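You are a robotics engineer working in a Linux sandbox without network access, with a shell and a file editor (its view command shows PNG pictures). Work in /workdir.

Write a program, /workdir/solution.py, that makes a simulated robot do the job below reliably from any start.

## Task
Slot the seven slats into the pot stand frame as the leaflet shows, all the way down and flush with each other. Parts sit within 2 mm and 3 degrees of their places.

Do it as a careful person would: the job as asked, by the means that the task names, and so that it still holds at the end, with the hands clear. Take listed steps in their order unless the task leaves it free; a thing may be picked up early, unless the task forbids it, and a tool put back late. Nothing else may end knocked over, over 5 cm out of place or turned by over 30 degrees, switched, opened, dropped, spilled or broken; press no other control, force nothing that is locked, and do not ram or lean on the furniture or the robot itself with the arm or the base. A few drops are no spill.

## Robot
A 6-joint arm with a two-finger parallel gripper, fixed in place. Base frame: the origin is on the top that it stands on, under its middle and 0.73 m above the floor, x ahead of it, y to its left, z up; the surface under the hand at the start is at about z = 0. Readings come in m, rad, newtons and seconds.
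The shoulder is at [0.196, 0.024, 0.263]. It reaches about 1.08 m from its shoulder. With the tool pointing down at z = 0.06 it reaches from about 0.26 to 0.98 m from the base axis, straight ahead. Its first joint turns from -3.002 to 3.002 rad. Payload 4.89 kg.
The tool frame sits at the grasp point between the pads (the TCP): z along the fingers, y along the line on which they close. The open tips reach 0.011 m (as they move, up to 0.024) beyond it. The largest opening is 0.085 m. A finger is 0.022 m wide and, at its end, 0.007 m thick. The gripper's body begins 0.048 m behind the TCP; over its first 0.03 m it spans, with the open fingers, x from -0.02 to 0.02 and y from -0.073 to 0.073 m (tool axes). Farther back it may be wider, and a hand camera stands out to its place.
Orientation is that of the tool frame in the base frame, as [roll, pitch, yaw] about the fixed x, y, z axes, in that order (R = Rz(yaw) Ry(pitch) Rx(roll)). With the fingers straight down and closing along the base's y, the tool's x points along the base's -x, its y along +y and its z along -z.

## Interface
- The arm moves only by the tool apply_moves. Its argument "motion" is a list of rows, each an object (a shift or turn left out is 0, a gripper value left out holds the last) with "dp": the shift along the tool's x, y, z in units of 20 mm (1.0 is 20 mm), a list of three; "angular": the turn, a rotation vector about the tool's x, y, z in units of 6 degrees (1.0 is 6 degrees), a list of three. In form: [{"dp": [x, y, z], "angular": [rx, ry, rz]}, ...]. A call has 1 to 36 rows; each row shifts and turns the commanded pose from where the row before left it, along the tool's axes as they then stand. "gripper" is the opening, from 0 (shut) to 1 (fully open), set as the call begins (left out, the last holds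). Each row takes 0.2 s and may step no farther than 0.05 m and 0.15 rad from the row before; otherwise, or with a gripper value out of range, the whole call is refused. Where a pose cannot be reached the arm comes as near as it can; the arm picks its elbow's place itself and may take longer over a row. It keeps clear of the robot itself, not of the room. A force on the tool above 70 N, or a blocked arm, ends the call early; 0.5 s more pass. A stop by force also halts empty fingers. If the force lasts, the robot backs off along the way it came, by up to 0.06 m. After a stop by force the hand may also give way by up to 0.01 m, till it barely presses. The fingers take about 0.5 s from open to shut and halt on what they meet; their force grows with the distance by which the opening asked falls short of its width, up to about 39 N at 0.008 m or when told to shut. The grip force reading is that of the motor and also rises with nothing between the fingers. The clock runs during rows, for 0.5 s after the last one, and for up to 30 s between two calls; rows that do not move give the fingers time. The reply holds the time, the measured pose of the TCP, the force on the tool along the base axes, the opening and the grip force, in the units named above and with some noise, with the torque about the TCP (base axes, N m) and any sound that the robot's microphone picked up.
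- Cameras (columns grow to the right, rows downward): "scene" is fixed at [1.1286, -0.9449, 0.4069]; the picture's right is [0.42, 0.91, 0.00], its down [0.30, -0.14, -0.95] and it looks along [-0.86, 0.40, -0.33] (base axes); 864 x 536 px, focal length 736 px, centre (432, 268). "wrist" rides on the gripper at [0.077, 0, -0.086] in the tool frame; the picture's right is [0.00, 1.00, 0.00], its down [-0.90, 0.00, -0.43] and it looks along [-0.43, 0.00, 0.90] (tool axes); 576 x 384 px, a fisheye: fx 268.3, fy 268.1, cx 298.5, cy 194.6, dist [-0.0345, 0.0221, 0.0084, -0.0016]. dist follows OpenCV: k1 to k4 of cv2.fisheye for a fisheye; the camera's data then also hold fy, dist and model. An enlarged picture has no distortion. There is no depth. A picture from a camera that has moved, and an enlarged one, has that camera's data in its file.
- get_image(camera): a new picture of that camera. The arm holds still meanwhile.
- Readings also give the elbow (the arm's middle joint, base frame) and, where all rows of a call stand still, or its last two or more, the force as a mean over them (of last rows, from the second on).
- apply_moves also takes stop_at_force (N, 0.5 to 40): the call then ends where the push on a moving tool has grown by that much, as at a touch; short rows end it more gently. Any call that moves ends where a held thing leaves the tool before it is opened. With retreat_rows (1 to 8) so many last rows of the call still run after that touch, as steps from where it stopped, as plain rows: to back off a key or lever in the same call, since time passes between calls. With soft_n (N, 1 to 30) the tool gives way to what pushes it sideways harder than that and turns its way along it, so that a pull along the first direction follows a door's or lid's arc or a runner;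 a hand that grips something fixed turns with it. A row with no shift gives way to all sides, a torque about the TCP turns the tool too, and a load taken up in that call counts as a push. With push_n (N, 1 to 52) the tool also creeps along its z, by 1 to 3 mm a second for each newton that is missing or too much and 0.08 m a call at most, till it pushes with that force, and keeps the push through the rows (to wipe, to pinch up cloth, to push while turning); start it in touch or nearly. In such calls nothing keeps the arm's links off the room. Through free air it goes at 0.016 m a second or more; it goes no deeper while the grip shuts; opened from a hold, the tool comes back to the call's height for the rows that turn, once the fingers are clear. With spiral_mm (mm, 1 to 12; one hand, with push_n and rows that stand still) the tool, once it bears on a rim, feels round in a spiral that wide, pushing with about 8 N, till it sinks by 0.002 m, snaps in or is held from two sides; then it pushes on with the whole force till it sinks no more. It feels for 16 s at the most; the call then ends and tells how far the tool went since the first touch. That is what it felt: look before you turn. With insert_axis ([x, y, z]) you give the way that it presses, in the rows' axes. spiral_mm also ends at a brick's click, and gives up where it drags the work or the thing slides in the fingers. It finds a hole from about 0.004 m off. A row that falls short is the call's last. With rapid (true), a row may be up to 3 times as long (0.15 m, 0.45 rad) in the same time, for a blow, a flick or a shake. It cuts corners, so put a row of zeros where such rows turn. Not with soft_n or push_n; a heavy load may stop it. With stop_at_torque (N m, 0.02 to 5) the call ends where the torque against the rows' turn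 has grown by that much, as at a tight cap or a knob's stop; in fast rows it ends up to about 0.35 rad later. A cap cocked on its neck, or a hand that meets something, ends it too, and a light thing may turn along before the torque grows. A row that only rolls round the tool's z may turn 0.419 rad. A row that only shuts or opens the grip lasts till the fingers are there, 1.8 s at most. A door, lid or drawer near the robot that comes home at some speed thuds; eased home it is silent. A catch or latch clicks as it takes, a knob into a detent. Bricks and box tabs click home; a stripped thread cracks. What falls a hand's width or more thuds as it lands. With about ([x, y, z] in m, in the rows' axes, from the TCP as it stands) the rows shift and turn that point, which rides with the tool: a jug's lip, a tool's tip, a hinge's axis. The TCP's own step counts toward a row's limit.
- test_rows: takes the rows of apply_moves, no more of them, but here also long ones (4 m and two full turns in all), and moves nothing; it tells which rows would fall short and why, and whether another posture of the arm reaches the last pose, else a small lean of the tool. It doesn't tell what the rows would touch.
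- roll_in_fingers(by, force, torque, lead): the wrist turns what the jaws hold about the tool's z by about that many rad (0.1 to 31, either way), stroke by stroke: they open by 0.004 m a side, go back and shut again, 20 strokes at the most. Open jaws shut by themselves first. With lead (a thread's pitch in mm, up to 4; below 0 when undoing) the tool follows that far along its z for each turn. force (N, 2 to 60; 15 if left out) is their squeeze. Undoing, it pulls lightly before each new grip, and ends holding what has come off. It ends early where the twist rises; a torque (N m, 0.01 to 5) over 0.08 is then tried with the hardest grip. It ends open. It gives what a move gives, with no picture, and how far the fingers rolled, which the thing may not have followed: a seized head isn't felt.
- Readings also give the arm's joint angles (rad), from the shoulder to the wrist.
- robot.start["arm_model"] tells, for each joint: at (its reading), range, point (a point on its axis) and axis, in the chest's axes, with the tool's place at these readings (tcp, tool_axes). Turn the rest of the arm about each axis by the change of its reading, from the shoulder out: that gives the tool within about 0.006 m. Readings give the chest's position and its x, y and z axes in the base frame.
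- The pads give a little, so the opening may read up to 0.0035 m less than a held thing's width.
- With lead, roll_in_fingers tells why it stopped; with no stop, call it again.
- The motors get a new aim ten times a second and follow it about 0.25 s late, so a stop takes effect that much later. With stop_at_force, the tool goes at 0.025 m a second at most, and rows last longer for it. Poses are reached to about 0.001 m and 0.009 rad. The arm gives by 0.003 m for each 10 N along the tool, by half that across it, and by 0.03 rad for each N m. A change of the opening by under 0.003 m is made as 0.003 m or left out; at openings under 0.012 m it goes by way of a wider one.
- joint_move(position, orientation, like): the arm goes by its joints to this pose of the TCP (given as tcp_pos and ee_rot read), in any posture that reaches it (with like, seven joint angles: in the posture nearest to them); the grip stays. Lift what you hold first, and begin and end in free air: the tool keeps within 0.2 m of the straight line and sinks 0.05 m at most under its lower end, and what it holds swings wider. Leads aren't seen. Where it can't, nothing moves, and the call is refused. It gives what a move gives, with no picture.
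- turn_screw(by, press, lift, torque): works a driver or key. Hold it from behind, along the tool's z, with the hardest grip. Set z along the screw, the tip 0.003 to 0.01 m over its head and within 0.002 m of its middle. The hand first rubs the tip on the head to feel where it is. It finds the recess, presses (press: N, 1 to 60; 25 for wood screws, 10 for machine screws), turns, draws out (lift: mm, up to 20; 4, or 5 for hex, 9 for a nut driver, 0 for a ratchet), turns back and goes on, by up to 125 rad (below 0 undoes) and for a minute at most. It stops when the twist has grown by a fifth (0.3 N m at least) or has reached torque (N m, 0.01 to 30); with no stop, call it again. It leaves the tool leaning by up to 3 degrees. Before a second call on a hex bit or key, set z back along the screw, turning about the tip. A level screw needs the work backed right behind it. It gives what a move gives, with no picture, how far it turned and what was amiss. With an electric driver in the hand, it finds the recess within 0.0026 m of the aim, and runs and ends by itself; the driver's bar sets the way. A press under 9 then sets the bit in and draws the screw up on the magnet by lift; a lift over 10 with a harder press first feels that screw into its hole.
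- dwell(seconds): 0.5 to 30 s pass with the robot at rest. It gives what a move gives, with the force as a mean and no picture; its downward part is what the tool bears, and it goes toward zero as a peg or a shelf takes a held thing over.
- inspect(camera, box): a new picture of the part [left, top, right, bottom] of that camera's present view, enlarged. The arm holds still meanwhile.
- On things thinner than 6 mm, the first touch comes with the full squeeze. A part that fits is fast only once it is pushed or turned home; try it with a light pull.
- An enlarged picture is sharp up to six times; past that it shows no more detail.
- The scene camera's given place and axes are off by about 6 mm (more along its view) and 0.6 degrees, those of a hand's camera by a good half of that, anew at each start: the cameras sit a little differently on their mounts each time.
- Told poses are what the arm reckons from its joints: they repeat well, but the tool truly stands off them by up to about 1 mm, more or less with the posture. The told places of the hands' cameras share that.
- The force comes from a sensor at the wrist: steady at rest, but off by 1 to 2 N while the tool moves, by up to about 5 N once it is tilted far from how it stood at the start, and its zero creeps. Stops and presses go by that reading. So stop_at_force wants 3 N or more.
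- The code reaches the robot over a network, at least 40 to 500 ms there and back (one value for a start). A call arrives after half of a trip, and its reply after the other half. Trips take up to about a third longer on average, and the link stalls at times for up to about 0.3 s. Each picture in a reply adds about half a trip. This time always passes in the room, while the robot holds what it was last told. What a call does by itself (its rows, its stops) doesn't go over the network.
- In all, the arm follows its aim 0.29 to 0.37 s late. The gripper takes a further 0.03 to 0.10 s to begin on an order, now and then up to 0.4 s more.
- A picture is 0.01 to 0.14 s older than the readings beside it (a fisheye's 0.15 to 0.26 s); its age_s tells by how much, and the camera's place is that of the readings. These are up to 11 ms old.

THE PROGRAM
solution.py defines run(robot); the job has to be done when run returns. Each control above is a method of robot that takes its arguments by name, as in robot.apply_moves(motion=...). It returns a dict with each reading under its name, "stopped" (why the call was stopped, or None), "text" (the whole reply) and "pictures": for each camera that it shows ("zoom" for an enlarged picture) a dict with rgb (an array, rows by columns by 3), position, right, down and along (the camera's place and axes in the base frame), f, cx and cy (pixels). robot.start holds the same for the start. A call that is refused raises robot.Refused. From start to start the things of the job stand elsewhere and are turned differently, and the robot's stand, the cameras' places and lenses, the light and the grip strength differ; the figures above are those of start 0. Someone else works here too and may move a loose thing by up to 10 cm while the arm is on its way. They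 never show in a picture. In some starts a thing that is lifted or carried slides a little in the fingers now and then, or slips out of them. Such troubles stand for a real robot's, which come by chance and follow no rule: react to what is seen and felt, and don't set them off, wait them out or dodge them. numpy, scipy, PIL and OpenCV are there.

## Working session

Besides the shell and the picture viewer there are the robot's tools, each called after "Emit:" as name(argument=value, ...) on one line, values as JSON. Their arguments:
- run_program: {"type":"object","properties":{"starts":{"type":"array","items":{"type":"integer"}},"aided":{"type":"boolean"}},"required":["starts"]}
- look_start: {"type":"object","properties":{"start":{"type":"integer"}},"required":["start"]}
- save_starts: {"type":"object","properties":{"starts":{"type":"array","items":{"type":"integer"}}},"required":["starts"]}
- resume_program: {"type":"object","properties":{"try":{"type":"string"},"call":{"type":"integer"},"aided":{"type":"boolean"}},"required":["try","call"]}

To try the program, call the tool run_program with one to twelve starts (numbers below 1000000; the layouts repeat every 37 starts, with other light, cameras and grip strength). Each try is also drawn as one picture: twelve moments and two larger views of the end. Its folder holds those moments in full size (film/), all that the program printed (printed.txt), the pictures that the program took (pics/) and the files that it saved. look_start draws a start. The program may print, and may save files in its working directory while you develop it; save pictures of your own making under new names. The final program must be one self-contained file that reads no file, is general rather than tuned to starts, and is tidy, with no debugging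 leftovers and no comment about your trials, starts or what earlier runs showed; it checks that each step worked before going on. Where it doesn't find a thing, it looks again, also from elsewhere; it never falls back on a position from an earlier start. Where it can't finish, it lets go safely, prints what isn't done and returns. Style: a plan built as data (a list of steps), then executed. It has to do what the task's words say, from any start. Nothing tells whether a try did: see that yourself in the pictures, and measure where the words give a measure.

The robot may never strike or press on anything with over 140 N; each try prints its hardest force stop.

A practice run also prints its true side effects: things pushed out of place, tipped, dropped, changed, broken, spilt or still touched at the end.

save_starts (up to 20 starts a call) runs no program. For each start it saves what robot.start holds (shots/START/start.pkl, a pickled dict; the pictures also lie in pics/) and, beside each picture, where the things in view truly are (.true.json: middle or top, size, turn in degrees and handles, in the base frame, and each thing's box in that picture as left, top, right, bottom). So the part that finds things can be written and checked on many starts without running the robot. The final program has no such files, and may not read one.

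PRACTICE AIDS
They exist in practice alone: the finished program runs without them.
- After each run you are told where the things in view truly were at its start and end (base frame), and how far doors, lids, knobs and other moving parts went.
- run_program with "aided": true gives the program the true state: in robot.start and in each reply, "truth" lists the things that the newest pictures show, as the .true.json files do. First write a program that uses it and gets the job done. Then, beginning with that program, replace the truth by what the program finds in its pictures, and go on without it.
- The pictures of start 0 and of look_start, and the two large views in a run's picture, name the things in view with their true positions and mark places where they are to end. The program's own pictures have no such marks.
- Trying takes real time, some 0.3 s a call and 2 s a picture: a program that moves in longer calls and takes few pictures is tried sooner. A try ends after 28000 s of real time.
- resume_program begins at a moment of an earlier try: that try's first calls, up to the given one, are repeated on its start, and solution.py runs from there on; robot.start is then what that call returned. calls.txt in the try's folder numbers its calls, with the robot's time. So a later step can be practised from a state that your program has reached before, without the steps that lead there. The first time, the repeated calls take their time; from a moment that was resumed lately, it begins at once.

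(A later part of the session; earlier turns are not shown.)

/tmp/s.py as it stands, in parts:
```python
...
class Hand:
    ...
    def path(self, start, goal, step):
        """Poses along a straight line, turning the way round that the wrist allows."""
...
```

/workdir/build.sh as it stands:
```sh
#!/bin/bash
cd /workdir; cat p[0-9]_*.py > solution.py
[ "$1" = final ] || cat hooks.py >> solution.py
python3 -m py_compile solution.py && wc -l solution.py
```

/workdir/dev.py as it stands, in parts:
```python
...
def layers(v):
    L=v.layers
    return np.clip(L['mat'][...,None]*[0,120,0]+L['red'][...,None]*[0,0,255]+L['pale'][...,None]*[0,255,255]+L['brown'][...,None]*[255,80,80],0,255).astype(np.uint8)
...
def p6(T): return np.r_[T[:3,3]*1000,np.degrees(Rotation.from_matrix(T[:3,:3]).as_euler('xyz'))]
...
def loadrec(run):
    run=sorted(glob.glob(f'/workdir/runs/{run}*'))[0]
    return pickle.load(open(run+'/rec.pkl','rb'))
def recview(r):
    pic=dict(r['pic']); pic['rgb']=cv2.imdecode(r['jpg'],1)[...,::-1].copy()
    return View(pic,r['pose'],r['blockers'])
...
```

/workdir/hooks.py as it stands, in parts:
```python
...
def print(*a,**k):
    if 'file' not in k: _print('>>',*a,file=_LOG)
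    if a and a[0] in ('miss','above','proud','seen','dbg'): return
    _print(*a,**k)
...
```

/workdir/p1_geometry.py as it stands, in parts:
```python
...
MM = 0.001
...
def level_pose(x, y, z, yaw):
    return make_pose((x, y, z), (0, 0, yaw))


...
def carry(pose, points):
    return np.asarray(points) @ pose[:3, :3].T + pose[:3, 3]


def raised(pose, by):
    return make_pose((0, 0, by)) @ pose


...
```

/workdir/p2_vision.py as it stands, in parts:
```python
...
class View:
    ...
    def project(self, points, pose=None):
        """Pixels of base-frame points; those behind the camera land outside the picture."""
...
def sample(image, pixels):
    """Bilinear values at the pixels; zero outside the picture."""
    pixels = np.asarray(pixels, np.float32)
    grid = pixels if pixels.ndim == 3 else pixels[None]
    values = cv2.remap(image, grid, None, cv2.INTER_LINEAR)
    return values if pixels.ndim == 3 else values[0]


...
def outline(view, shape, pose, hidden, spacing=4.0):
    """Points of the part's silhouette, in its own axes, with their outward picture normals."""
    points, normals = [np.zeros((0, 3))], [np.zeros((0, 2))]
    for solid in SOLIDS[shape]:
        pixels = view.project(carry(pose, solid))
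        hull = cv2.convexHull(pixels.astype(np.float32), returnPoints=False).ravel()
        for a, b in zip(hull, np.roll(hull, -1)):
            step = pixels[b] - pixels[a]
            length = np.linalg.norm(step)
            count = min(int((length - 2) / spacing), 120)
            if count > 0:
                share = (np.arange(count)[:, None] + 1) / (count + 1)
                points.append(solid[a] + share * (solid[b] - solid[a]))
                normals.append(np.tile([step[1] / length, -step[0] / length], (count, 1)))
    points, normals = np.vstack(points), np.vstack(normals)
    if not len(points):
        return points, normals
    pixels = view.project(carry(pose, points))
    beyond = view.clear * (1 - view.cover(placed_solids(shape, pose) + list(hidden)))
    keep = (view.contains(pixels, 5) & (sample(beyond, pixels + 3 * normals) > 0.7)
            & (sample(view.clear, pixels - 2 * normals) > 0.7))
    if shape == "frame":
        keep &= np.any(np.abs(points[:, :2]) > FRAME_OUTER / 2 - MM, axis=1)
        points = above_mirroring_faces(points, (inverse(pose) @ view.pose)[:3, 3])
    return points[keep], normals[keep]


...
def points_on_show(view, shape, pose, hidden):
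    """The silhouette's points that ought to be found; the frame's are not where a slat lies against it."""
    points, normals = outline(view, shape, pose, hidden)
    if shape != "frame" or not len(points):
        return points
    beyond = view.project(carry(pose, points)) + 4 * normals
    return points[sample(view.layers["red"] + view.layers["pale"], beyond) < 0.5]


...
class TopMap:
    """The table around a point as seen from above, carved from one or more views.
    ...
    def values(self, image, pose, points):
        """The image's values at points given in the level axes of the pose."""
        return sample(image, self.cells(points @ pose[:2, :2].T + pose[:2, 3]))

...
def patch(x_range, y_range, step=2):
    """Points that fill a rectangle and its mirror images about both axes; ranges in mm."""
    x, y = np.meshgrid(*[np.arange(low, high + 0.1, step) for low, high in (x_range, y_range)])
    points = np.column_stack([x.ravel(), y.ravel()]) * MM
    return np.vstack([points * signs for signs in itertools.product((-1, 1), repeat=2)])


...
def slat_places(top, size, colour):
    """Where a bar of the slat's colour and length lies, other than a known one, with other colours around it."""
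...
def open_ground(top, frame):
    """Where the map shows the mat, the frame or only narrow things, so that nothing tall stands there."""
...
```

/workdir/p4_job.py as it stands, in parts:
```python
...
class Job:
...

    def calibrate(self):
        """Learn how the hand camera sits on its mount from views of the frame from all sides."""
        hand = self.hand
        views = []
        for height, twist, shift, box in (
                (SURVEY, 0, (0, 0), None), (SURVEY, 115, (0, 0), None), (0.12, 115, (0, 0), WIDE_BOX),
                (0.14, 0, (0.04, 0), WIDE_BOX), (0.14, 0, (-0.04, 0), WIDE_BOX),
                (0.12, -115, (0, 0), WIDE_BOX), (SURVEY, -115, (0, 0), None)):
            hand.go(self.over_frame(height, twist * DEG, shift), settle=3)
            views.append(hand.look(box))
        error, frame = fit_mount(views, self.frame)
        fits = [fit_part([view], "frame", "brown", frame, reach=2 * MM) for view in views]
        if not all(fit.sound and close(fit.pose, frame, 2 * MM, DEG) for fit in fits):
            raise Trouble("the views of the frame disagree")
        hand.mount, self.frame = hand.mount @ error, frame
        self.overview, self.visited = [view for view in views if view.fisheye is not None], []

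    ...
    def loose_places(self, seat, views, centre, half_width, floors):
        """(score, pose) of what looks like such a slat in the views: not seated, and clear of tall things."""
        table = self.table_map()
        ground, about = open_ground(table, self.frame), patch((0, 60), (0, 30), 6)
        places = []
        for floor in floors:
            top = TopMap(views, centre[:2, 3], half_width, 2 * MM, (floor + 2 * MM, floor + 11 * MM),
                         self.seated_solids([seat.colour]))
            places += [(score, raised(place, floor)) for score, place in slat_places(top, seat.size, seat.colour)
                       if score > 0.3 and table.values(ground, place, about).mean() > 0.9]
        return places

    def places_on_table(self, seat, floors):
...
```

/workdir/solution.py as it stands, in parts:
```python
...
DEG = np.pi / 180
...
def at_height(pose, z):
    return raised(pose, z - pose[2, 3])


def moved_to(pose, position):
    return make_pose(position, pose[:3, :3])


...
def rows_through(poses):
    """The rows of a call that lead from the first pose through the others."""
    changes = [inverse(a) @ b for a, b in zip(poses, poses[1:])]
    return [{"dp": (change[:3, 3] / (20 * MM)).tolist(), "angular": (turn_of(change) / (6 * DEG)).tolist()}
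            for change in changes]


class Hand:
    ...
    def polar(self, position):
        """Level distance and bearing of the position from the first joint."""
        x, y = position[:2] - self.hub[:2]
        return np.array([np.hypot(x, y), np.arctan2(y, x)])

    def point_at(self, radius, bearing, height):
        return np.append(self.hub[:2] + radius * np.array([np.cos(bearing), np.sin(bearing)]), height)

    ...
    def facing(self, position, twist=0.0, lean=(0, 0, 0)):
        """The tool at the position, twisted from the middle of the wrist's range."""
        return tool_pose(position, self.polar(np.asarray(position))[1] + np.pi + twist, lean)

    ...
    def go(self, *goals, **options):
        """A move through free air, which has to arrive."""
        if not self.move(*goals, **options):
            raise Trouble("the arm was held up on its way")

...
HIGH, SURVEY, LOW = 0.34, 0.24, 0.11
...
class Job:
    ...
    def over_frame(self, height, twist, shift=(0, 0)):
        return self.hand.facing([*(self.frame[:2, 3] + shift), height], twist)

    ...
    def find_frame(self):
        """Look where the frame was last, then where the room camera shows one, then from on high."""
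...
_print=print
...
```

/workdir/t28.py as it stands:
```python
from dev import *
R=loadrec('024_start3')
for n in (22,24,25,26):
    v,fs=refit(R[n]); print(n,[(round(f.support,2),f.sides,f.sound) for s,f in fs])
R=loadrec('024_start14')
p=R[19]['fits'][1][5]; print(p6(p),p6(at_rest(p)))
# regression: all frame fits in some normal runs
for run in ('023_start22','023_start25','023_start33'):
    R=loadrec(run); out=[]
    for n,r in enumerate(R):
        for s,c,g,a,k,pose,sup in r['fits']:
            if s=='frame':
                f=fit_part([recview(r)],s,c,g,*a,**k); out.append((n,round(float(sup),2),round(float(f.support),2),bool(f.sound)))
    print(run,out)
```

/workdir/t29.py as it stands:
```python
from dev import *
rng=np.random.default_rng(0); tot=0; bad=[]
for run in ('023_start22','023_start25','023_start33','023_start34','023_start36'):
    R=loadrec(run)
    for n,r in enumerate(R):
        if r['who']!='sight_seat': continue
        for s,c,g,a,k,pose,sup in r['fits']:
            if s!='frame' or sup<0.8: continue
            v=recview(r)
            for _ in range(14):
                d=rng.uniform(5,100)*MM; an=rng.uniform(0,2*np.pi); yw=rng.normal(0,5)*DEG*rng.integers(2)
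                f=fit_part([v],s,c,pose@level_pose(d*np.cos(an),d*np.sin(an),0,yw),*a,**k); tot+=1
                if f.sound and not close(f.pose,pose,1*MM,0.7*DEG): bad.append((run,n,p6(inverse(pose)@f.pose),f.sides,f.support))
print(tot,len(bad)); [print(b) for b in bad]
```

Emit:
run_program(starts=[3,14], aided=true)

```text
start 3: the program ran to its end; ended at 40 s after 367 calls; force stops 0; side effects: none; picture: runs/026_start3/film.png
truly, at the start (base frame, m): pot stand frame middle [0.197, -0.713, 0.01], turned 133.0 degrees; long pale slat middle [0.504, -0.7, 0.01], turned 177.0 degrees; long red slat middle [0.395, -0.85, 0.01], turned -133.0 degrees; long pale slat middle [0.408, -0.528, 0.01], turned 153.0 degrees; short red slat middle [0.106, -0.517, 0.01], turned 61.0 degrees; short pale slat middle [0.158, -0.556, 0.01], turned -120.0 degrees; short pale slat middle [0.27, -0.561, 0.01], turned -117.0 degrees; short red slat middle [0.345, -0.618, 0.01], turned -112.0 degrees; blue network plug middle [0.075, -0.326, 0.007], turned -135.0 degrees
truly, at the end (base frame, m): pot stand frame middle [0.197, -0.713, 0.01], turned 133.0 degrees; long pale slat middle [0.504, -0.7, 0.01], turned 177.0 degrees; long red slat middle [0.395, -0.85, 0.01], turned -133.0 degrees; long pale slat middle [0.408, -0.528, 0.01], turned 153.0 degrees; short red slat middle [0.106, -0.517, 0.01], turned 61.0 degrees; short pale slat middle [0.158, -0.556, 0.01], turned -120.0 degrees; short pale slat middle [0.27, -0.561, 0.01], turned -117.0 degrees; short red slat middle [0.345, -0.618, 0.01], turned -112.0 degrees; pot stand leaflet middle [0.047, -0.855, 0.133], turned 136.0 degrees; yellow network plug middle [-0.007, -0.422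, 0.007], turned -135.0 degrees
frame [ 0.72 -1.38]
z 0.11 bearings -120..-10
0.34 BBB BBB BBB BBB ... ... ... ... ... ... ... ... 
0.4 BBB BBB BBB BBB ... ... ... ... ... ... ... ... 
0.46 BBB BBB BBB ... ... ... ... ... ... ... ... ... 
0.52 BBB BBB BBB ... ... ... ... ... ... ... ... ... 
0.58 BBB BBB BBB ... ... ... ... ... ... ... ... ... 
z 0.24 bearings -120..-10
0.34 BBB BBB BBB BBB ... ... ... ... ... ... ... ... 
0.4 BBB BBB BBB BBB ... ... ... ... ... ... ... ... 
0.46 BBB BBB BBB ... ... ... ... ... ... ... ... ... 
0.52 BBB BBB BBB ... ... ... ... ... ... ... ... ... 
0.58 BBB BBB BBB ... ... ... ... ... ... ... ... ...

start 14: the program ran to its end; ended at 92 s after 367 calls; force stops 0; side effects: none; picture: runs/026_start14/film.png
truly, at the start (base frame, m): pot stand frame middle [0.382, -0.665, 0.01], turned 135.0 degrees; long pale slat middle [0.508, -0.812, 0.01], turned -132.0 degrees; long red slat middle [0.51, -0.719, 0.01], turned -128.0 degrees; long pale slat middle [0.604, -0.809, 0.01], turned -135.0 degrees; short red slat middle [0.297, -0.748, 0.01], turned -45.0 degrees; short pale slat middle [0.242, -0.546, 0.01], turned -49.0 degrees; short pale slat middle [0.347, -0.358, 0.01], turned -125.0 degrees; short red slat middle [0.524, -0.546, 0.01], turned 147.0 degrees; blue network plug middle [0.216, -0.326, 0.007], turned -135.0 degrees; black round plug middle [0.111, -0.281, 0.007], turned -135.0 degrees
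truly, at the end (base frame, m): pot stand frame middle [0.382, -0.665, 0.01], turned 135.0 degrees; long pale slat middle [0.508, -0.812, 0.01], turned -132.0 degrees; long red slat middle [0.51, -0.719, 0.01], turned -128.0 degrees; long pale slat middle [0.604, -0.809, 0.01], turned -135.0 degrees; short red slat middle [0.297, -0.748, 0.01], turned -45.0 degrees; short pale slat middle [0.242, -0.546, 0.01], turned -49.0 degrees; short pale slat middle [0.347, -0.358, 0.01], turned -125.0 degrees; short red slat middle [0.524, -0.546, 0.01], turned 147.0 degrees; pot stand leaflet middle [0.174, -0.821, 0.133], turned 132.0 degrees; yellow network plug middle [0.134, -0.422, 0.007], turned -135.0 degrees; blue network plug middle [0.216, -0.326, 0.007], turned -135.0 degrees
frame [ 0.74 -1.12]
z 0.11 bearings -120..-10
0.34 BBB BBB BBB BBB ... ... ... ... ... ... ... ... 
0.4 BBB BBB BBB BBB ... ... ... ... ... ... ... ... 
0.46 BBB BBB BBB ... ... ... ... ... ... ... ... ... 
0.52 BBB BBB BBB ... ... ... ... ... ... ... ... ... 
0.58 BBB BBB BBB ... ... ... ... ... ... ... ... ... 
z 0.24 bearings -120..-10
0.34 BBB BBB BBB BBB ... ... ... ... ... ... ... ... 
0.4 BBB BBB BBB BBB ... ... ... ... ... ... ... ... 
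0.46 BBB BBB BBB ... ... ... ... ... ... ... ... ... 
0.52 BBB BBB BBB ... ... ... ... ... ... ... ... ... 
0.58 BBB BBB BBB ... ... ... ... ... ... ... ... ...
```

```bash
cd /workdir && cat > t30.py <<'P'
from dev import *
import re
rows=[]
for s in range(37):
    st=pickle.load(open(f'shots/{s}/start.pkl','rb')); hub=np.array(st['arm_model']['point'][0])+st['chest position']
    T={}
    for c in ('scene','wrist'):
        for t in json.load(open(f'shots/{s}/pics/000_{c}.true.json'))['things']: T[(t['name'],tuple(t['centre']))]=t
    L=[(np.degrees(np.arctan2(t['centre'][1]-hub[1],t['centre'][0]-hub[0])),np.hypot(t['centre'][1]-hub[1],t['centre'][0]-hub[0]),t['name']) for t in T.values() if 'slat' in t['name']]
    F=[(np.degrees(np.arctan2(t['centre'][1]-hub[1],t['centre'][0]-hub[0])),np.hypot(t['centre'][1]-hub[1],t['centre'][0]-hub[0])) for t in T.values() if 'frame' in t['name']]
    L.sort(); print(s,hub,len(L),'frame',np.round(F,2),[(round(a),round(r,2),n[:10]) for a,r,n in L[:2]],'minr %.2f maxr %.2f'%(min(l[1] for l in L),max(l[1] for l in L)))
P
python3 t30.py
cat > t31.py <<'P'
import re,glob,json,numpy as np,os
# moves by someone: a TRUE line with z=10 at a new place before any pick of that kind of slat
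for d in sorted(glob.glob('runs/0*')):
    if not os.path.exists(d+'/log.txt'): continue
    s=int(d.split('start')[1])%37
    T=[t for t in json.load(open(f'shots/{s}/pics/000_scene.true.json'))['things'] if 'slat' in t['name'] or 'frame' in t['name']]
    txt=open(d+'/log.txt').read()
    txt=re.split(r'INJECT|SLIP|= turn_over|= drag',txt)[0]
    seen=set()
    for m in re.finditer(r'TRUE (.*?) \[(-?\d+), (-?\d+), (-?\d+)\] (\S+) (\S+)',txt):
        n=m[1]; p=np.array([int(m[2]),int(m[3])]); z=int(m[4])
        c=[np.array(t['centre'][:2])*1000 for t in T if t['name']==n]
        if z==10 and c and min(np.linalg.norm(p-q) for q in c)>15 and n not in seen:
            q=min(c,key=lambda q:np.linalg.norm(p-q)); seen.add(n); print(d,n,q,'->',p,'move',p-q,round(np.linalg.norm(p-q)))
P
python3 t31.py
```

```text
0 [ 0.06 -0.    0.26] 7 frame [[-70.75   0.77]] [(-77, np.float64(0.49), 'short pale'), (-76, np.float64(0.62), 'short red ')] minr 0.46 maxr 0.98
1 [0.06 0.   0.26] 7 frame [[-73.25   0.65]] [(-79, np.float64(0.53), 'short red '), (-74, np.float64(0.45), 'short pale')] minr 0.41 maxr 0.87
2 [0.06 0.   0.26] 7 frame [[-70.37   0.71]] [(-68, np.float64(0.5), 'short red '), (-67, np.float64(0.54), 'short red ')] minr 0.42 maxr 0.93
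3 [0.06 0.   0.26] 7 frame [[-79.12   0.73]] [(-85, np.float64(0.52), 'short red '), (-80, np.float64(0.56), 'short pale')] minr 0.52 maxr 0.91
4 [0.06 0.   0.26] 7 frame [[-69.37   0.72]] [(-81, np.float64(0.55), 'short pale'), (-79, np.float64(0.74), 'long pale ')] minr 0.39 maxr 0.95
5 [0.06 0.   0.26] 7 frame [[-72.89   0.76]] [(-79, np.float64(0.63), 'short red '), (-67, np.float64(0.89), 'long red s')] minr 0.58 maxr 0.97
6 [0.06 0.   0.26] 7 frame [[-73.67   0.77]] [(-84, np.float64(0.65), 'short red '), (-77, np.float64(0.52), 'short pale')] minr 0.52 maxr 0.95
7 [0.06 0.   0.26] 7 frame [[-70.18   0.73]] [(-78, np.float64(0.57), 'short red '), (-67, np.float64(0.86), 'long red s')] minr 0.43 maxr 0.93
8 [ 0.06 -0.    0.26] 7 frame [[72.72  0.77]] [(58, np.float64(0.55), 'short red '), (62, np.float64(0.67), 'short pale')] minr 0.47 maxr 0.98
9 [0.06 0.   0.26] 7 frame [[-65.87   0.75]] [(-75, np.float64(0.62), 'short pale'), (-64, np.float64(0.5), 'short pale')] minr 0.50 maxr 0.98
10 [0.06 0.   0.26] 7 frame [[-72.5    0.68]] [(-93, np.float64(0.62), 'short red '), (-88, np.float64(0.58), 'short pale')] minr 0.46 maxr 0.92
11 [ 0.06 -0.    0.26] 7 frame [[-75.1    0.65]] [(-80, np.float64(0.43), 'short pale'), (-69, np.float64(0.77), 'long red s')] minr 0.43 maxr 0.91
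12 [ 0.06 -0.    0.26] 7 frame [[-65.88   0.71]] [(-83, np.float64(0.59), 'short pale'), (-71, np.float64(0.48), 'short red ')] minr 0.48 maxr 0.86
13 [0.06 0.   0.26] 7 frame [[-66.36   0.8 ]] [(-78, np.float64(0.63), 'short red '), (-67, np.float64(0.6), 'short pale')] minr 0.60 maxr 1.03
14 [0.06 0.   0.26] 7 frame [[-64.15   0.74]] [(-72, np.float64(0.78), 'short red '), (-72, np.float64(0.58), 'short pale')] minr 0.46 maxr 0.98
15 [0.06 0.   0.26] 7 frame [[-68.83   0.71]] [(-85, np.float64(0.64), 'short pale'), (-81, np.float64(0.53), 'short pale')] minr 0.49 maxr 0.95
16 [ 0.06 -0.    0.26] 7 frame [[-66.23   0.68]] [(-90, np.float64(0.55), 'short red '), (-84, np.float64(0.65), 'short red ')] minr 0.50 maxr 0.90
17 [ 0.06 -0.    0.26] 7 frame [[-74.87   0.69]] [(-92, np.float64(0.56), 'short pale'), (-77, np.float64(0.49), 'short red ')] minr 0.49 maxr 0.88
18 [0.06 0.   0.26] 7 frame [[-71.43   0.69]] [(-87, np.float64(0.59), 'short red '), (-76, np.float64(0.57), 'short pale')] minr 0.50 maxr 0.89
19 [0.06 0.   0.26] 7 frame [[-77.55   0.77]] [(-86, np.float64(0.6), 'short pale'), (-69, np.float64(0.55), 'short pale')] minr 0.55 maxr 0.95
20 [ 0.06 -0.    0.26] 7 frame [[77.38  0.67]] [(78, np.float64(0.79), 'long pale '), (82, np.float64(0.52), 'short pale')] minr 0.45 maxr 0.93
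21 [0.06 0.   0.26] 7 frame [[-74.02   0.69]] [(-85, np.float64(0.43), 'short pale'), (-82, np.float64(0.53), 'short pale')] minr 0.43 maxr 0.90
22 [0.06 0.   0.26] 7 frame [[-77.58   0.75]] [(-83, np.float64(0.58), 'short pale'), (-73, np.float64(0.87), 'long red s')] minr 0.50 maxr 0.95
23 [ 0.06 -0.    0.26] 7 frame [[-69.57   0.74]] [(-83, np.float64(0.62), 'short pale'), (-77, np.float64(0.59), 'short pale')] minr 0.59 maxr 0.96
24 [ 0.06 -0.    0.26] 7 frame [[-67.16   0.73]] [(-72, np.float64(0.57), 'short pale'), (-60, np.float64(0.91), 'long pale ')] minr 0.49 maxr 0.96
25 [0.06 0.   0.26] 7 frame [[-68.71   0.7 ]] [(-72, np.float64(0.56), 'short pale'), (-70, np.float64(0.47), 'short pale')] minr 0.46 maxr 0.88
26 [ 0.06 -0.    0.26] 7 frame [[-58.86   0.61]] [(-88, np.float64(0.5), 'short red '), (-85, np.float64(0.58), 'short pale')] minr 0.43 maxr 0.86
27 [ 0.06 -0.    0.26] 7 frame [[-66.36   0.81]] [(-66, np.float64(0.62), 'short pale'), (-63, np.float64(1.02), 'long pale ')] minr 0.58 maxr 1.02
28 [ 0.06 -0.    0.26] 7 frame [[-77.33   0.74]] [(-91, np.float64(0.6), 'short red '), (-76, np.float64(0.57), 'short pale')] minr 0.57 maxr 0.88
29 [ 0.06 -0.    0.26] 7 frame [[-66.01   0.68]] [(-86, np.float64(0.54), 'short red '), (-78, np.float64(0.71), 'short pale')] minr 0.44 maxr 0.84
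30 [0.06 0.   0.26] 7 frame [[-75.08   0.75]] [(-89, np.float64(0.65), 'short pale'), (-80, np.float64(0.58), 'short pale')] minr 0.50 maxr 0.97
31 [0.06 0.   0.26] 7 frame [[-74.62   0.78]] [(-78, np.float64(0.52), 'short red '), (-69, np.float64(0.61), 'short pale')] minr 0.52 maxr 0.96
32 [0.06 0.   0.26] 7 frame [[-73.92   0.77]] [(-81, np.float64(0.6), 'short pale'), (-68, np.float64(0.57), 'short red ')] minr 0.57 maxr 0.98
33 [0.06 0.   0.26] 7 frame [[-66.77   0.79]] [(-66, np.float64(0.54), 'short pale'), (-64, np.float64(0.61), 'short red ')] minr 0.49 maxr 0.98
34 [0.06 0.   0.26] 7 frame [[-66.33   0.65]] [(-75, np.float64(0.5), 'short red '), (-65, np.float64(0.89), 'long pale ')] minr 0.34 maxr 0.89
35 [0.06 0.   0.26] 7 frame [[-73.97   0.73]] [(-87, np.float64(0.51), 'short red '), (-85, np.float64(0.64), 'short pale')] minr 0.47 maxr 0.93
36 [ 0.06 -0.    0.26] 7 frame [[-68.59   0.7 ]] [(-85, np.float64(0.53), 'short red '), (-79, np.float64(0.59), 'short pale')] minr 0.45 maxr 0.91
runs/010_start0 long red slat [ 463. -767.] -> [ 513 -751] move [50. 16.] 52
runs/011_start13 long red slat [ 480. -819.] -> [ 542 -746] move [62. 73.] 96
runs/013_start0 pot stand frame [ 314. -728.] -> [ 311 -712] move [-3. 16.] 16
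runs/016_start2 short pale slat [ 245. -372.] -> [ 337 -333] move [92. 39.] 100
runs/017_start17 long red slat [ 432. -555.] -> [ 509 -576] move [ 77. -21.] 80
runs/019_start17 long red slat [ 432. -555.] -> [ 363 -515] move [-69.  40.] 80
runs/019_start18 short red slat [ 394. -443.] -> [ 298 -439] move [-96.   4.] 96
runs/020_start28 pot stand frame [ 223. -725.] -> [ 260 -724] move [37.  1.] 37
runs/020_start28 long red slat [ 336. -782.] -> [ 284 -446] move [-52. 336.] 340
runs/021_start35 long red slat [ 375. -536.] -> [ 315 -408] move [-60. 128.] 141
runs/023_start22 long red slat [ 309. -829.] -> [ 363 -851] move [ 54. -22.] 58
runs/023_start25 long red slat [ 433. -742.] -> [ 368 -772] move [-65. -30.] 72
runs/024_start19 long red slat [ 377. -800.] -> [ 400 -729] move [23. 71.] 75
runs/024_start9 long red slat [ 470. -795.] -> [ 530 -729] move [60. 66.] 89
runs/025_start27 long red slat [ 570. -602.] -> [ 610 -528] move [40. 74.] 84
runs/025_start3 long red slat [ 395. -850.] -> [ 349 -787] move [-46.  63.] 78
```

```bash
cd /workdir && ./build.sh && cat >> solution.py <<'P'

def run(robot):
    job=Job(robot); job.find_frame(); hand=job.hand
    hand.go(job.over_frame(LOW,0))
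    _print('frame',hand.polar(job.frame[:3,3])); sg=np.sign(hand.polar(job.frame[:3,3])[1])
    def test(*goals,full=False):
        poses=[hand.aim]
        for g in goals: poses+=hand.path(poses[-1],g,0.1)
        k=int(np.ceil(len(poses)/34)); poses=[poses[0]]+poses[:0:-k][::-1]
        t=robot.test_rows(motion=rows_through(poses))['text']
        if full: return t
        return '.' if 'every row' in t else 'B' if 'meet the robot' in t else 'J'
    for z in (LOW,0.24):
        _print('z',z,'bearings 84..120 by 2')
        for r in (0.38,0.44,0.50,0.56,0.62,0.70,0.80):
            line=''
            for b in range(84,121,2):
                g=hand.facing(hand.point_at(r,sg*b*DEG,z),0)
                line+=test(moved_to(g,[*job.frame[:2,3],z]),g,*([at_height(g,0.033)] if z==LOW else []))
            _print(r,line)
    for b in (98,102,106):
        g=hand.facing(hand.point_at(0.56,sg*b*DEG,LOW),0); _print(b,test(g,full=True)[:500])
P
```

```text
1450 solution.py
```

Emit:
run_program(starts=[10,20,47], aided=true)

```text
start 10: the program ran to its end; ended at 70 s after 276 calls; force stops 0; side effects: none; picture: runs/027_start10/film.png
truly, at the start (base frame, m): pot stand frame middle [0.266, -0.653, 0.01], turned -40.0 degrees; long pale slat middle [0.36, -0.787, 0.01], turned -132.0 degrees; long red slat middle [0.324, -0.771, 0.01], turned -137.0 degrees; long pale slat middle [0.351, -0.871, 0.01], turned 37.0 degrees; short red slat middle [0.026, -0.62, 0.01], turned -45.0 degrees; short pale slat middle [0.079, -0.576, 0.01], turned 135.0 degrees; short pale slat middle [0.165, -0.452, 0.01], turned -72.0 degrees; short red slat middle [0.382, -0.504, 0.01], turned 137.0 degrees; blue network plug middle [0.075, -0.326, 0.007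], turned -135.0 degrees
truly, at the end (base frame, m): pot stand frame middle [0.266, -0.653, 0.01], turned -40.0 degrees; long pale slat middle [0.36, -0.787, 0.01], turned -132.0 degrees; long red slat middle [0.324, -0.771, 0.01], turned -137.0 degrees; long pale slat middle [0.351, -0.871, 0.01], turned 37.0 degrees; short red slat middle [0.026, -0.62, 0.01], turned -45.0 degrees; short pale slat middle [0.079, -0.576, 0.01], turned 135.0 degrees; short pale slat middle [0.165, -0.452, 0.01], turned -72.0 degrees; short red slat middle [0.382, -0.504, 0.01], turned 137.0 degrees; pot stand leaflet middle [0.043, -0.865, 0.133], turned 138.0 degrees; yellow network plug middle [-0.007, -0.422, 0.007], turned -135.0 degrees; blue network plug middle [0.075, -0.326, 0.007], turned -135.0 degrees
frame [ 0.68 -1.27]
z 0.11 bearings 84..120 by 2
0.38 ..BBBBBBBBBBBBBBBBB
0.44 ....BBBBBBBBBBBBBBB
0.5 .....BBBBBBBBBBBBBB
0.56 ......BBBBBBBBBBBBB
0.62 ........BBBBBBBBBBB
0.7 ...........BBBBBBBB
0.8 .................BB
z 0.24 bearings 84..120 by 2
0.38 .BBBBBBBBBBBBBBBBBB
0.44 .....BBBBBBBBBBBBBB
0.5 ........BBBBBBBBBBB
0.56 ........BBBBBBBBBBB
0.62 .......BBBBBBBBBBBB
0.7 .........BBBBBBBBBB
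0.8 ..............BBBBB
98 would fall short: row 6 (row 6: the arm would meet the robot's body; short by 0.023 m and 0.035 rad; no clear posture reaches the last pose from here; it does with the tool turned by [0.035, 0.262, 0.0] rad about the base axes)
102 would fall short: row 5, 6 (row 5: the arm would meet the robot's body; short by 0.004 m and 0.0 rad; no clear posture reaches the last pose from here; it does with the tool turned by [0.052, 0.262, 0.0] rad about the base axes)
106 would fall short: row 6, 7 (row 6: the arm would meet the robot's body; short by 0.043 m and 0.087 rad; no clear posture reaches the last pose from here; it does with the tool turned by [0.14, 0.506, 0.0] rad about the base axes)

start 20: the program ran to its end; ended at 57 s after 276 calls; force stops 0; side effects: none; picture: runs/027_start20/film.png
truly, at the start (base frame, m): pot stand frame middle [0.206, 0.652, 0.01], turned -179.0 degrees; long pale slat middle [0.224, 0.777, 0.01], turned -6.0 degrees; long red slat middle [0.089, 0.853, 0.01], turned -4.0 degrees; long pale slat middle [0.101, 0.928, 0.01], turned 5.0 degrees; short red slat middle [0.023, 0.448, 0.01], turned 6.0 degrees; short pale slat middle [-0.041, 0.599, 0.01], turned 1.0 degrees; short pale slat middle [0.13, 0.519, 0.01], turned -149.0 degrees; short red slat middle [-0.068, 0.706, 0.01], turned 158.0 degrees
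truly, at the end (base frame, m): pot stand frame middle [0.206, 0.652, 0.01], turned -179.0 degrees; long pale slat middle [0.224, 0.777, 0.01], turned -6.0 degrees; long red slat middle [0.089, 0.853, 0.01], turned -4.0 degrees; long pale slat middle [0.101, 0.928, 0.01], turned 5.0 degrees; short red slat middle [0.023, 0.448, 0.01], turned 6.0 degrees; short pale slat middle [-0.041, 0.599, 0.01], turned 1.0 degrees; short pale slat middle [0.13, 0.519, 0.01], turned -149.0 degrees; short red slat middle [-0.068, 0.706, 0.01], turned 158.0 degrees; pot stand leaflet middle [0.438, 0.676, 0.133], turned -91.0 degrees; yellow network plug middle [0.154, 0.343, 0.007], turned 0.0 degrees; blue network plug middle [0.028, 0.333, 0.007], turned 0.0 degrees
frame [0.66 1.35]
z 0.11 bearings 84..120 by 2
0.38 ...................
0.44 ...................
0.5 ...................
0.56 ...................
0.62 ...................
0.7 ...................
0.8 ...................
z 0.24 bearings 84..120 by 2
0.38 ............BBBBBBB
0.44 ...................
0.5 ...................
0.56 ...................
0.62 ...................
0.7 ...................
0.8 ...................
98 every row is in reach
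102 every row is in reach
106 every row is in reach

start 47: the program ran to its end; ended at 44 s after 276 calls; force stops 0; side effects: none; picture: runs/027_start47/film.png
truly, at the start (base frame, m): pot stand frame middle [0.266, -0.653, 0.01], turned -40.0 degrees; long pale slat middle [0.36, -0.787, 0.01], turned -132.0 degrees; long red slat middle [0.324, -0.771, 0.01], turned -137.0 degrees; long pale slat middle [0.351, -0.871, 0.01], turned 37.0 degrees; short red slat middle [0.026, -0.62, 0.01], turned -45.0 degrees; short pale slat middle [0.079, -0.576, 0.01], turned 135.0 degrees; short pale slat middle [0.165, -0.452, 0.01], turned -72.0 degrees; short red slat middle [0.382, -0.504, 0.01], turned 137.0 degrees; yellow network plug middle [-0.007, -0.422, 0.007], turned -135.0 degrees; blue network plug middle [0.075, -0.326, 0.007], turned -135.0 degrees; black round plug middle [-0.031, -0.281, 0.007], turned -135.0 degrees; white usb plug middle [-0.089, -0.282, 0.007], turned -135.0 degrees
truly, at the end (base frame, m): pot stand frame middle [0.266, -0.653, 0.01], turned -40.0 degrees; long pale slat middle [0.36, -0.787, 0.01], turned -132.0 degrees; long red slat middle [0.324, -0.771, 0.01], turned -137.0 degrees; long pale slat middle [0.351, -0.871, 0.01], turned 37.0 degrees; short red slat middle [0.026, -0.62, 0.01], turned -45.0 degrees; short pale slat middle [0.079, -0.576, 0.01], turned 135.0 degrees; short pale slat middle [0.165, -0.452, 0.01], turned -72.0 degrees; short red slat middle [0.382, -0.504, 0.01], turned 137.0 degrees; pot stand leaflet middle [0.043, -0.865, 0.133], turned 138.0 degrees; yellow network plug middle [-0.007, -0.422, 0.007], turned -135.0 degrees; blue network plug middle [0.075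, -0.326, 0.007], turned -135.0 degrees
frame [ 0.68 -1.27]
z 0.11 bearings 84..120 by 2
0.38 ..BBBBBBBBBBBBBBBBB
0.44 ....BBBBBBBBBBBBBBB
0.5 .....BBBBBBBBBBBBBB
0.56 ......BBBBBBBBBBBBB
0.62 ........BBBBBBBBBBB
0.7 ...........BBBBBBBB
0.8 .................BB
z 0.24 bearings 84..120 by 2
0.38 .BBBBBBBBBBBBBBBBBB
0.44 .....BBBBBBBBBBBBBB
0.5 ........BBBBBBBBBBB
0.56 ........BBBBBBBBBBB
0.62 .......BBBBBBBBBBBB
0.7 .........BBBBBBBBBB
0.8 ..............BBBBB
98 would fall short: row 6 (row 6: the arm would meet the robot's body; short by 0.023 m and 0.035 rad; no clear posture reaches the last pose from here; it does with the tool turned by [0.035, 0.262, 0.0] rad about the base axes)
102 would fall short: row 5, 6 (row 5: the arm would meet the robot's body; short by 0.003 m and 0.0 rad; no clear posture reaches the last pose from here; it does with the tool turned by [0.052, 0.262, 0.0] rad about the base axes)
106 would fall short: row 6, 7 (row 6: the arm would meet the robot's body; short by 0.043 m and 0.087 rad; no clear posture reaches the last pose from here; it does with the tool turned by [0.14, 0.506, 0.0] rad about the base axes)
```

```bash
cd /workdir && cat > t32.py <<'P'
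from dev import *
done=set(); real=[]; ph=[]
for d in sorted(glob.glob('runs/0*'))[::-1]:
    s=int(d.split('start')[1])%37
    if s in done or not os.path.exists(d+'/rec.pkl'): continue
    R=pickle.load(open(d+'/rec.pkl','rb'))
    ov=[r for r in R[:12] if r['who']=='calibrate' and 'dist' in r['pic']]
    if len(ov)!=3: continue
    done.add(s)
    views=[recview(r) for r in ov]; frame=ov[0]['fits'][-1][5]
    T=[t for t in json.load(open(f'shots/{s}/pics/000_scene.true.json'))['things'] if 'slat' in t['name']]
    for r in ov: T+=[t for t in (r.get('truth') or []) if 'slat' in t['name']]
    table=TopMap(views,frame[:2,3],0.46,2*MM); g=open_ground(table,frame); about=patch((0,60),(0,30),6)
    for size in ('long','short'):
        for col in ('red','pale'):
            for sc,p in slat_places(table,size,col):
                if sc<0.3: continue
                sh=table.values(g,p,about).mean()
                dd=min(np.linalg.norm(np.array(t['centre'][:2])-p[:2,3]) for t in T if col in t['name'])
                (real if dd<0.06 else ph).append((round(float(sh),2),round(sc,2),s,size,col,p6(p)[[0,1,5]].round()))
print(len(done)); print('real lowest shares'); [print(r) for r in sorted(real,key=lambda r:r[0])[:8]]
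print('phantoms highest shares'); [print(r) for r in sorted(ph,key=lambda r:-r[0])[:30]]
P
python3 t32.py
```

```text
37
real lowest shares
(0.75, 0.31, 1, 'long', 'pale', array([ 481., -813.,   80.]))
(0.84, 0.33, 6, 'long', 'pale', array([ 549., -858.,  112.]))
(0.88, 0.34, 2, 'long', 'pale', array([ 612., -740.,   72.]))
(0.9, 0.53, 30, 'short', 'pale', array([ 512., -804.,  124.]))
(0.94, 0.69, 14, 'short', 'pale', array([ 621., -798.,   52.]))
(0.95, 0.4, 3, 'long', 'pale', array([ 545., -707.,    0.]))
(0.95, 0.65, 14, 'short', 'pale', array([ 597., -820.,   36.]))
(0.96, 0.85, 16, 'short', 'red', array([  49., -548.,   68.]))
phantoms highest shares
(1.0, 0.44, 5, 'long', 'red', array([ 447., -763.,   56.]))
(1.0, 0.44, 5, 'long', 'pale', array([ 549., -837.,   40.]))
(1.0, 0.35, 5, 'long', 'pale', array([ 585., -839.,   12.]))
(1.0, 0.54, 5, 'short', 'red', array([ 459., -749.,   60.]))
(1.0, 0.34, 14, 'long', 'pale', array([  55., -346.,  136.]))
(1.0, 0.41, 9, 'long', 'pale', array([ 241., -517.,   80.]))
(1.0, 0.38, 9, 'long', 'pale', array([  57., -351.,  136.]))
(1.0, 0.44, 32, 'long', 'pale', array([ 533., -827.,   20.]))
(1.0, 0.38, 32, 'long', 'pale', array([ 507., -851.,   24.]))
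(1.0, 0.47, 30, 'long', 'pale', array([ 466., -842.,   60.]))
(1.0, 0.3, 28, 'long', 'pale', array([ 277., -574.,  128.]))
(1.0, 0.33, 26, 'long', 'pale', array([ 150., -503.,   68.]))
(1.0, 0.35, 24, 'long', 'pale', array([ 579., -743.,  164.]))
(1.0, 0.39, 18, 'long', 'pale', array([ 512., -758.,   20.]))
(1.0, 0.51, 17, 'long', 'pale', array([ 412., -757.,   60.]))
(1.0, 0.31, 11, 'long', 'pale', array([ -49., -311.,  136.]))
(1.0, 0.35, 7, 'long', 'pale', array([  22., -382.,  136.]))
(1.0, 0.34, 4, 'long', 'pale', array([ 282., -782.,  152.]))
(1.0, 0.34, 4, 'long', 'pale', array([ 136., -642.,  120.]))
(1.0, 0.34, 13, 'long', 'pale', array([  58., -421.,  136.]))
(0.99, 0.43, 27, 'long', 'pale', array([ 673., -771.,  128.]))
(0.99, 0.37, 2, 'long', 'pale', array([ 538., -780.,   24.]))
(0.96, 0.34, 13, 'long', 'pale', array([ 650., -849.,   20.]))
(0.94, 0.34, 16, 'long', 'pale', array([ 507., -818.,  176.]))
(0.93, 0.37, 13, 'long', 'pale', array([  62., -511.,  124.]))
(0.9, 0.31, 15, 'long', 'pale', array([  60., -539.,  108.]))
(0.87, 0.31, 2, 'long', 'pale', array([ 554., -790.,    8.]))
(0.84, 0.37, 20, 'long', 'pale', array([308., 306., 100.]))
(0.83, 0.32, 6, 'long', 'pale', array([ 505., -902.,  156.]))
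(0.82, 0.34, 9, 'long', 'pale', array([ 621., -809.,   20.]))
```

```bash
cd /workdir && cat >> t32.py <<'P'
print('phantoms with share<0.97 by score*share^3'); [print(round(r[1]*r[0]**3,2),r) for r in sorted([p for p in ph if p[0]<0.97],key=lambda r:-r[1]*r[0]**3)[:10]]
print('highest scores'); [print(r) for r in sorted(ph,key=lambda r:-r[1])[:10]]
R=loadrec('025_start3')
idx=[i for i,r in enumerate(R) if r['who']=='survey']
for k in range(0,len(idx),3):
    views=[recview(R[i]) for i in idx[k:k+3]]; frame=level_pose(.197,-.713,.01,133*DEG)
    table=TopMap(views,frame[:2,3],0.46,2*MM); g=open_ground(table,frame)
    print(idx[k],[table.values(g,level_pose(*p,.01,133*DEG),about).mean() for p in ((.103,-.749),(.135,-.771))])
P
python3 t32.py | tail -27
```

```text
(0.82, 0.34, 9, 'long', 'pale', array([ 621., -809.,   20.]))
phantoms with share<0.97 by score*share^3
0.3 (0.96, 0.34, 13, 'long', 'pale', array([ 650., -849.,   20.]))
0.3 (0.93, 0.37, 13, 'long', 'pale', array([  62., -511.,  124.]))
0.28 (0.94, 0.34, 16, 'long', 'pale', array([ 507., -818.,  176.]))
0.23 (0.9, 0.31, 15, 'long', 'pale', array([  60., -539.,  108.]))
0.22 (0.84, 0.37, 20, 'long', 'pale', array([308., 306., 100.]))
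0.2 (0.87, 0.31, 2, 'long', 'pale', array([ 554., -790.,    8.]))
0.19 (0.82, 0.34, 9, 'long', 'pale', array([ 621., -809.,   20.]))
0.18 (0.83, 0.32, 6, 'long', 'pale', array([ 505., -902.,  156.]))
0.16 (0.79, 0.32, 11, 'long', 'pale', array([ 467., -807.,  108.]))
0.14 (0.75, 0.34, 12, 'long', 'pale', array([  88., -473.,  120.]))
highest scores
(1.0, 0.54, 5, 'short', 'red', array([ 459., -749.,   60.]))
(1.0, 0.51, 17, 'long', 'pale', array([ 412., -757.,   60.]))
(0.62, 0.48, 30, 'long', 'pale', array([ 522., -848.,  104.]))
(1.0, 0.47, 30, 'long', 'pale', array([ 466., -842.,   60.]))
(0.51, 0.45, 21, 'long', 'pale', array([  -6., -469.,   36.]))
(0.0, 0.45, 10, 'long', 'red', array([ -98., -740.,   32.]))
(1.0, 0.44, 5, 'long', 'red', array([ 447., -763.,   56.]))
(1.0, 0.44, 5, 'long', 'pale', array([ 549., -837.,   40.]))
(0.36, 0.44, 3, 'short', 'pale', array([ -65., -519.,   44.]))
(1.0, 0.44, 32, 'long', 'pale', array([ 533., -827.,   20.]))
12 [np.float32(0.8203236), np.float32(0.9086285)]
18 [np.float32(0.82125574), np.float32(0.91017103)]
34 [np.float32(0.82309794), np.float32(0.9042155)]
51 [np.float32(0.8210116), np.float32(0.8985559)]
```

```bash
cd /workdir && python3 - <<'P'
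def sub(f,a,b):
    s=open(f).read(); assert s.count(a)==1,(f,a,s.count(a)); open(f,'w').write(s.replace(a,b))
sub('p2_vision.py','''    beyond = view.project(carry(pose, points)) + 4 * normals
    return points[sample(view.layers["red"] + view.layers["pale"], beyond) < 0.5]
''','''    pixels = view.project(carry(pose, points))
    slats = view.layers["red"] + view.layers["pale"]
    return points[sample(slats, pixels + 4 * normals) - sample(slats, pixels - 4 * normals) < 0.5]
''')
sub('p4_job.py','''            places += [(score, raised(place, floor)) for score, place in slat_places(top, seat.size, seat.colour)
                       if score > 0.3 and table.values(ground, place, about).mean() > 0.9]
        return places
''','''            places += [(score * table.values(ground, place, about).mean() ** 3, raised(place, floor))
                       for score, place in slat_places(top, seat.size, seat.colour)]
        return [(score, place) for score, place in places if score > 0.3]
''')
P
python3 t28.py | head -5; python3 t29.py; sed 's/^rng=/points_on_show=lambda v,s,p,h: outline(v,s,p,h)[0]\nimport dev; dev.points_on_show=points_on_show\nrng=/' t29.py > t29b.py; python3 t29b.py
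```

```text
22 [(np.float64(1.0), array([1., 1., 1., 1.]), np.True_)]
24 [(np.float64(1.0), array([1. , 1. , 1. , 1.5]), np.True_)]
25 [(np.float64(1.01), array([1. , 1. , 1. , 1.5]), np.True_)]
26 [(np.float64(1.0), array([1., 1., 1., 1.]), np.True_)]
[ 474.1  -432.38    8.93   81.14    0.09  148.91] [ 474.1  -432.38    6.     90.      0.    148.91]
490 11
('023_start22', 17, array([41.6 ,  0.01,  0.  ,  0.  ,  0.  , -0.04]), array([1.  , 1.  , 0.82, 0.8 ]), np.float64(0.8071065989847716))
('023_start22', 25, array([-0.11, 71.57, -0.03,  0.  ,  0.  ,  0.18]), array([1.  , 0.91, 0.64, 1.  ]), np.float64(0.7540983606557377))
('023_start25', 29, array([-0.03, 71.04,  0.  ,  0.  ,  0.  ,  0.04]), array([0.83, 0.59, 0.48, 1.  ]), np.float64(0.6666666666666666))
('023_start25', 41, array([ -0.  , -35.68,   0.05,   0.  ,   0.  ,   0.03]), array([0.88, 1.  , 0.78, 0.62]), np.float64(0.776))
('023_start33', 11, array([58.44,  0.  ,  0.01,  0.  ,  0.  , -0.  ]), array([1.  , 1.  , 0.84, 0.84]), np.float64(0.8431372549019608))
('023_start33', 19, array([33.07,  0.  ,  0.04,  0.  ,  0.  ,  0.01]), array([1.  , 1.  , 0.83, 1.  ]), np.float64(0.896969696969697))
('023_start33', 19, array([44.58,  0.  ,  0.02,  0.  ,  0.  , -0.  ]), array([0.5 , 1.  , 0.86, 0.94]), np.float64(0.8888888888888888))
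('023_start33', 19, array([26.02, -0.  ,  0.05,  0.  ,  0.  ,  0.  ]), array([1.  , 1.  , 0.75, 1.  ]), np.float64(0.8536585365853658))
('023_start33', 23, array([-68.01,   0.05,  -0.02,   0.  ,   0.  ,  -0.1 ]), array([1.  , 0.37, 1.  , 1.  ]), np.float64(0.8376068376068376))
('023_start33', 23, array([-0.04, 35.53, -0.04,  0.  ,  0.  ,  0.02]), array([0.79, 0.82, 0.72, 0.6 ]), np.float64(0.7101449275362319))
('023_start33', 31, array([  0.01, -64.44,  -0.02,   0.  ,   0.  ,   0.07]), array([1.  , 0.68, 1.  , 0.33]), np.float64(0.5533333333333333))
490 10
('023_start22', 17, array([41.6 ,  0.01,  0.  ,  0.  ,  0.  , -0.04]), array([1.  , 1.  , 0.82, 0.8 ]), np.float64(0.8071065989847716))
('023_start22', 25, array([-0.11, 71.57, -0.03,  0.  ,  0.  ,  0.18]), array([1.  , 0.91, 0.64, 1.  ]), np.float64(0.7540983606557377))
('023_start25', 29, array([-0.03, 71.04,  0.  ,  0.  ,  0.  ,  0.04]), array([0.83, 0.59, 0.48, 1.  ]), np.float64(0.6666666666666666))
('023_start25', 41, array([ -0.  , -35.68,   0.05,   0.  ,   0.  ,   0.03]), array([0.88, 1.  , 0.78, 0.62]), np.float64(0.776))
('023_start33', 11, array([58.44,  0.  ,  0.01,  0.  ,  0.  , -0.  ]), array([1.  , 1.  , 0.84, 0.84]), np.float64(0.8431372549019608))
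('023_start33', 19, array([33.07,  0.  ,  0.04,  0.  ,  0.  ,  0.01]), array([1.  , 1.  , 0.83, 1.  ]), np.float64(0.896969696969697))
('023_start33', 19, array([44.58,  0.  ,  0.02,  0.  ,  0.  , -0.  ]), array([0.5 , 1.  , 0.86, 0.94]), np.float64(0.8888888888888888))
('023_start33', 19, array([26.02, -0.  ,  0.05,  0.  ,  0.  ,  0.  ]), array([1.  , 1.  , 0.75, 1.  ]), np.float64(0.8536585365853658))
('023_start33', 23, array([-68.01,   0.05,  -0.02,   0.  ,   0.  ,  -0.1 ]), array([1.  , 0.37, 1.  , 1.  ]), np.float64(0.8376068376068376))
('023_start33', 23, array([-0.04, 35.53, -0.04,  0.  ,  0.  ,  0.02]), array([0.79, 0.82, 0.72, 0.6 ]), np.float64(0.7101449275362319))
```

```bash
cd /workdir && grep -H "out of reach" runs/01[5-9]*/log.txt runs/02[0-5]*/log.txt | grep -v "NOT-THERE" | cut -c1-250 | head; echo; grep -H "out of reach" runs/019*/log.txt runs/02[0-5]*/log.txt | grep "NOT-THERE" | grep -v 025_start3 | cut -c1-270
```

```text
runs/017_start12/log.txt:  #192 397.4 rise z=115.6 lean=0 err [ 0.36 -0.21  4.4  -0.09 -0.11 -0.82] F [-1.9, 0.6, -0.3] M [-0.08, -0.27, 0.01] w 84.7  ['out of reach, approached as far as the arm can: row 1 (row 1: the arm would meet the robot']

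runs/021_start30/log.txt:  #94 187.3 _insert z=156.6 lean=10 err [ 3.99 -9.32 42.28 -0.16 -0.16  0.11] F [-0.6, 0.2, -1.0] M [-0.05, -0.11, 0.02] w 12.3 NOT-THERE ['out of reach, approached as far as the arm can: row 4 (row 4: joint 3 at its end (1 is at ']
runs/021_start30/log.txt:  #95 188.2 travel z=149.4 lean=10 err [ -3.73  -6.4  -76.63  -8.96  -0.2    0.96] F [-0.2, 0.4, -1.1] M [-0.1, -0.05, 0.01] w 12.3 NOT-THERE ['out of reach, approached as far as the arm can: row 1 (row 1: joint 3 at its end (1 is at ']
runs/021_start31/log.txt:  #77 161.6 turn_over z=161.5 lean=45 err [-11.05 -18.72  11.19 -52.77   0.22 -52.57] F [-1.1, -3.8, 0.5] M [0.43, 0.02, 0.41] w 44.9 NOT-THERE ['out of reach, approached as far as the arm can: row 4 (row 4: the arm would meet the robot']
runs/021_start32/log.txt:  #96 192.7 _insert z=149.2 lean=7 err [ 1.04 -9.46 50.02 -0.3   0.13 -0.1 ] F [0.5, -0.4, -0.8] M [0.05, 0.06, 0.01] w 12.0 NOT-THERE ['out of reach, approached as far as the arm can: row 4 (row 4: joint 3 at its end (1 is at ']
runs/021_start32/log.txt:  #97 194.0 travel z=135.2 lean=7 err [ -0.16  -6.58 -61.73  -6.5   -0.15   0.38] F [0.5, 0.1, -0.8] M [-0.02, 0.06, -0.01] w 12.0 NOT-THERE ['out of reach, approached as far as the arm can: row 2 (row 2: joint 3 at its end (1 is at ']
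runs/025_start14/log.txt:  #238 559.4 _insert z=94.1 lean=33 err [  0.76  -7.85   5.17 -17.34  -0.36  -0.26] F [0.8, 0.7, 0.2] M [-0.07, 0.13, 0.02] w 12.0 NOT-THERE ['out of reach, approached as far as the arm can: row 5 (row 5: joint 3 at its end (1 is at ']
runs/025_start5/log.txt:  #432 1076.4 _insert z=92.3 lean=32 err [  0.81  -6.68   5.43 -17.62  -0.34  -0.39] F [-2.1, 0.8, 1.3] M [-0.18, -0.38, -0.07] w 12.0 NOT-THERE ['out of reach, approached as far as the arm can: row 5 (row 5: joint 3 at its end (1 is at ']
```

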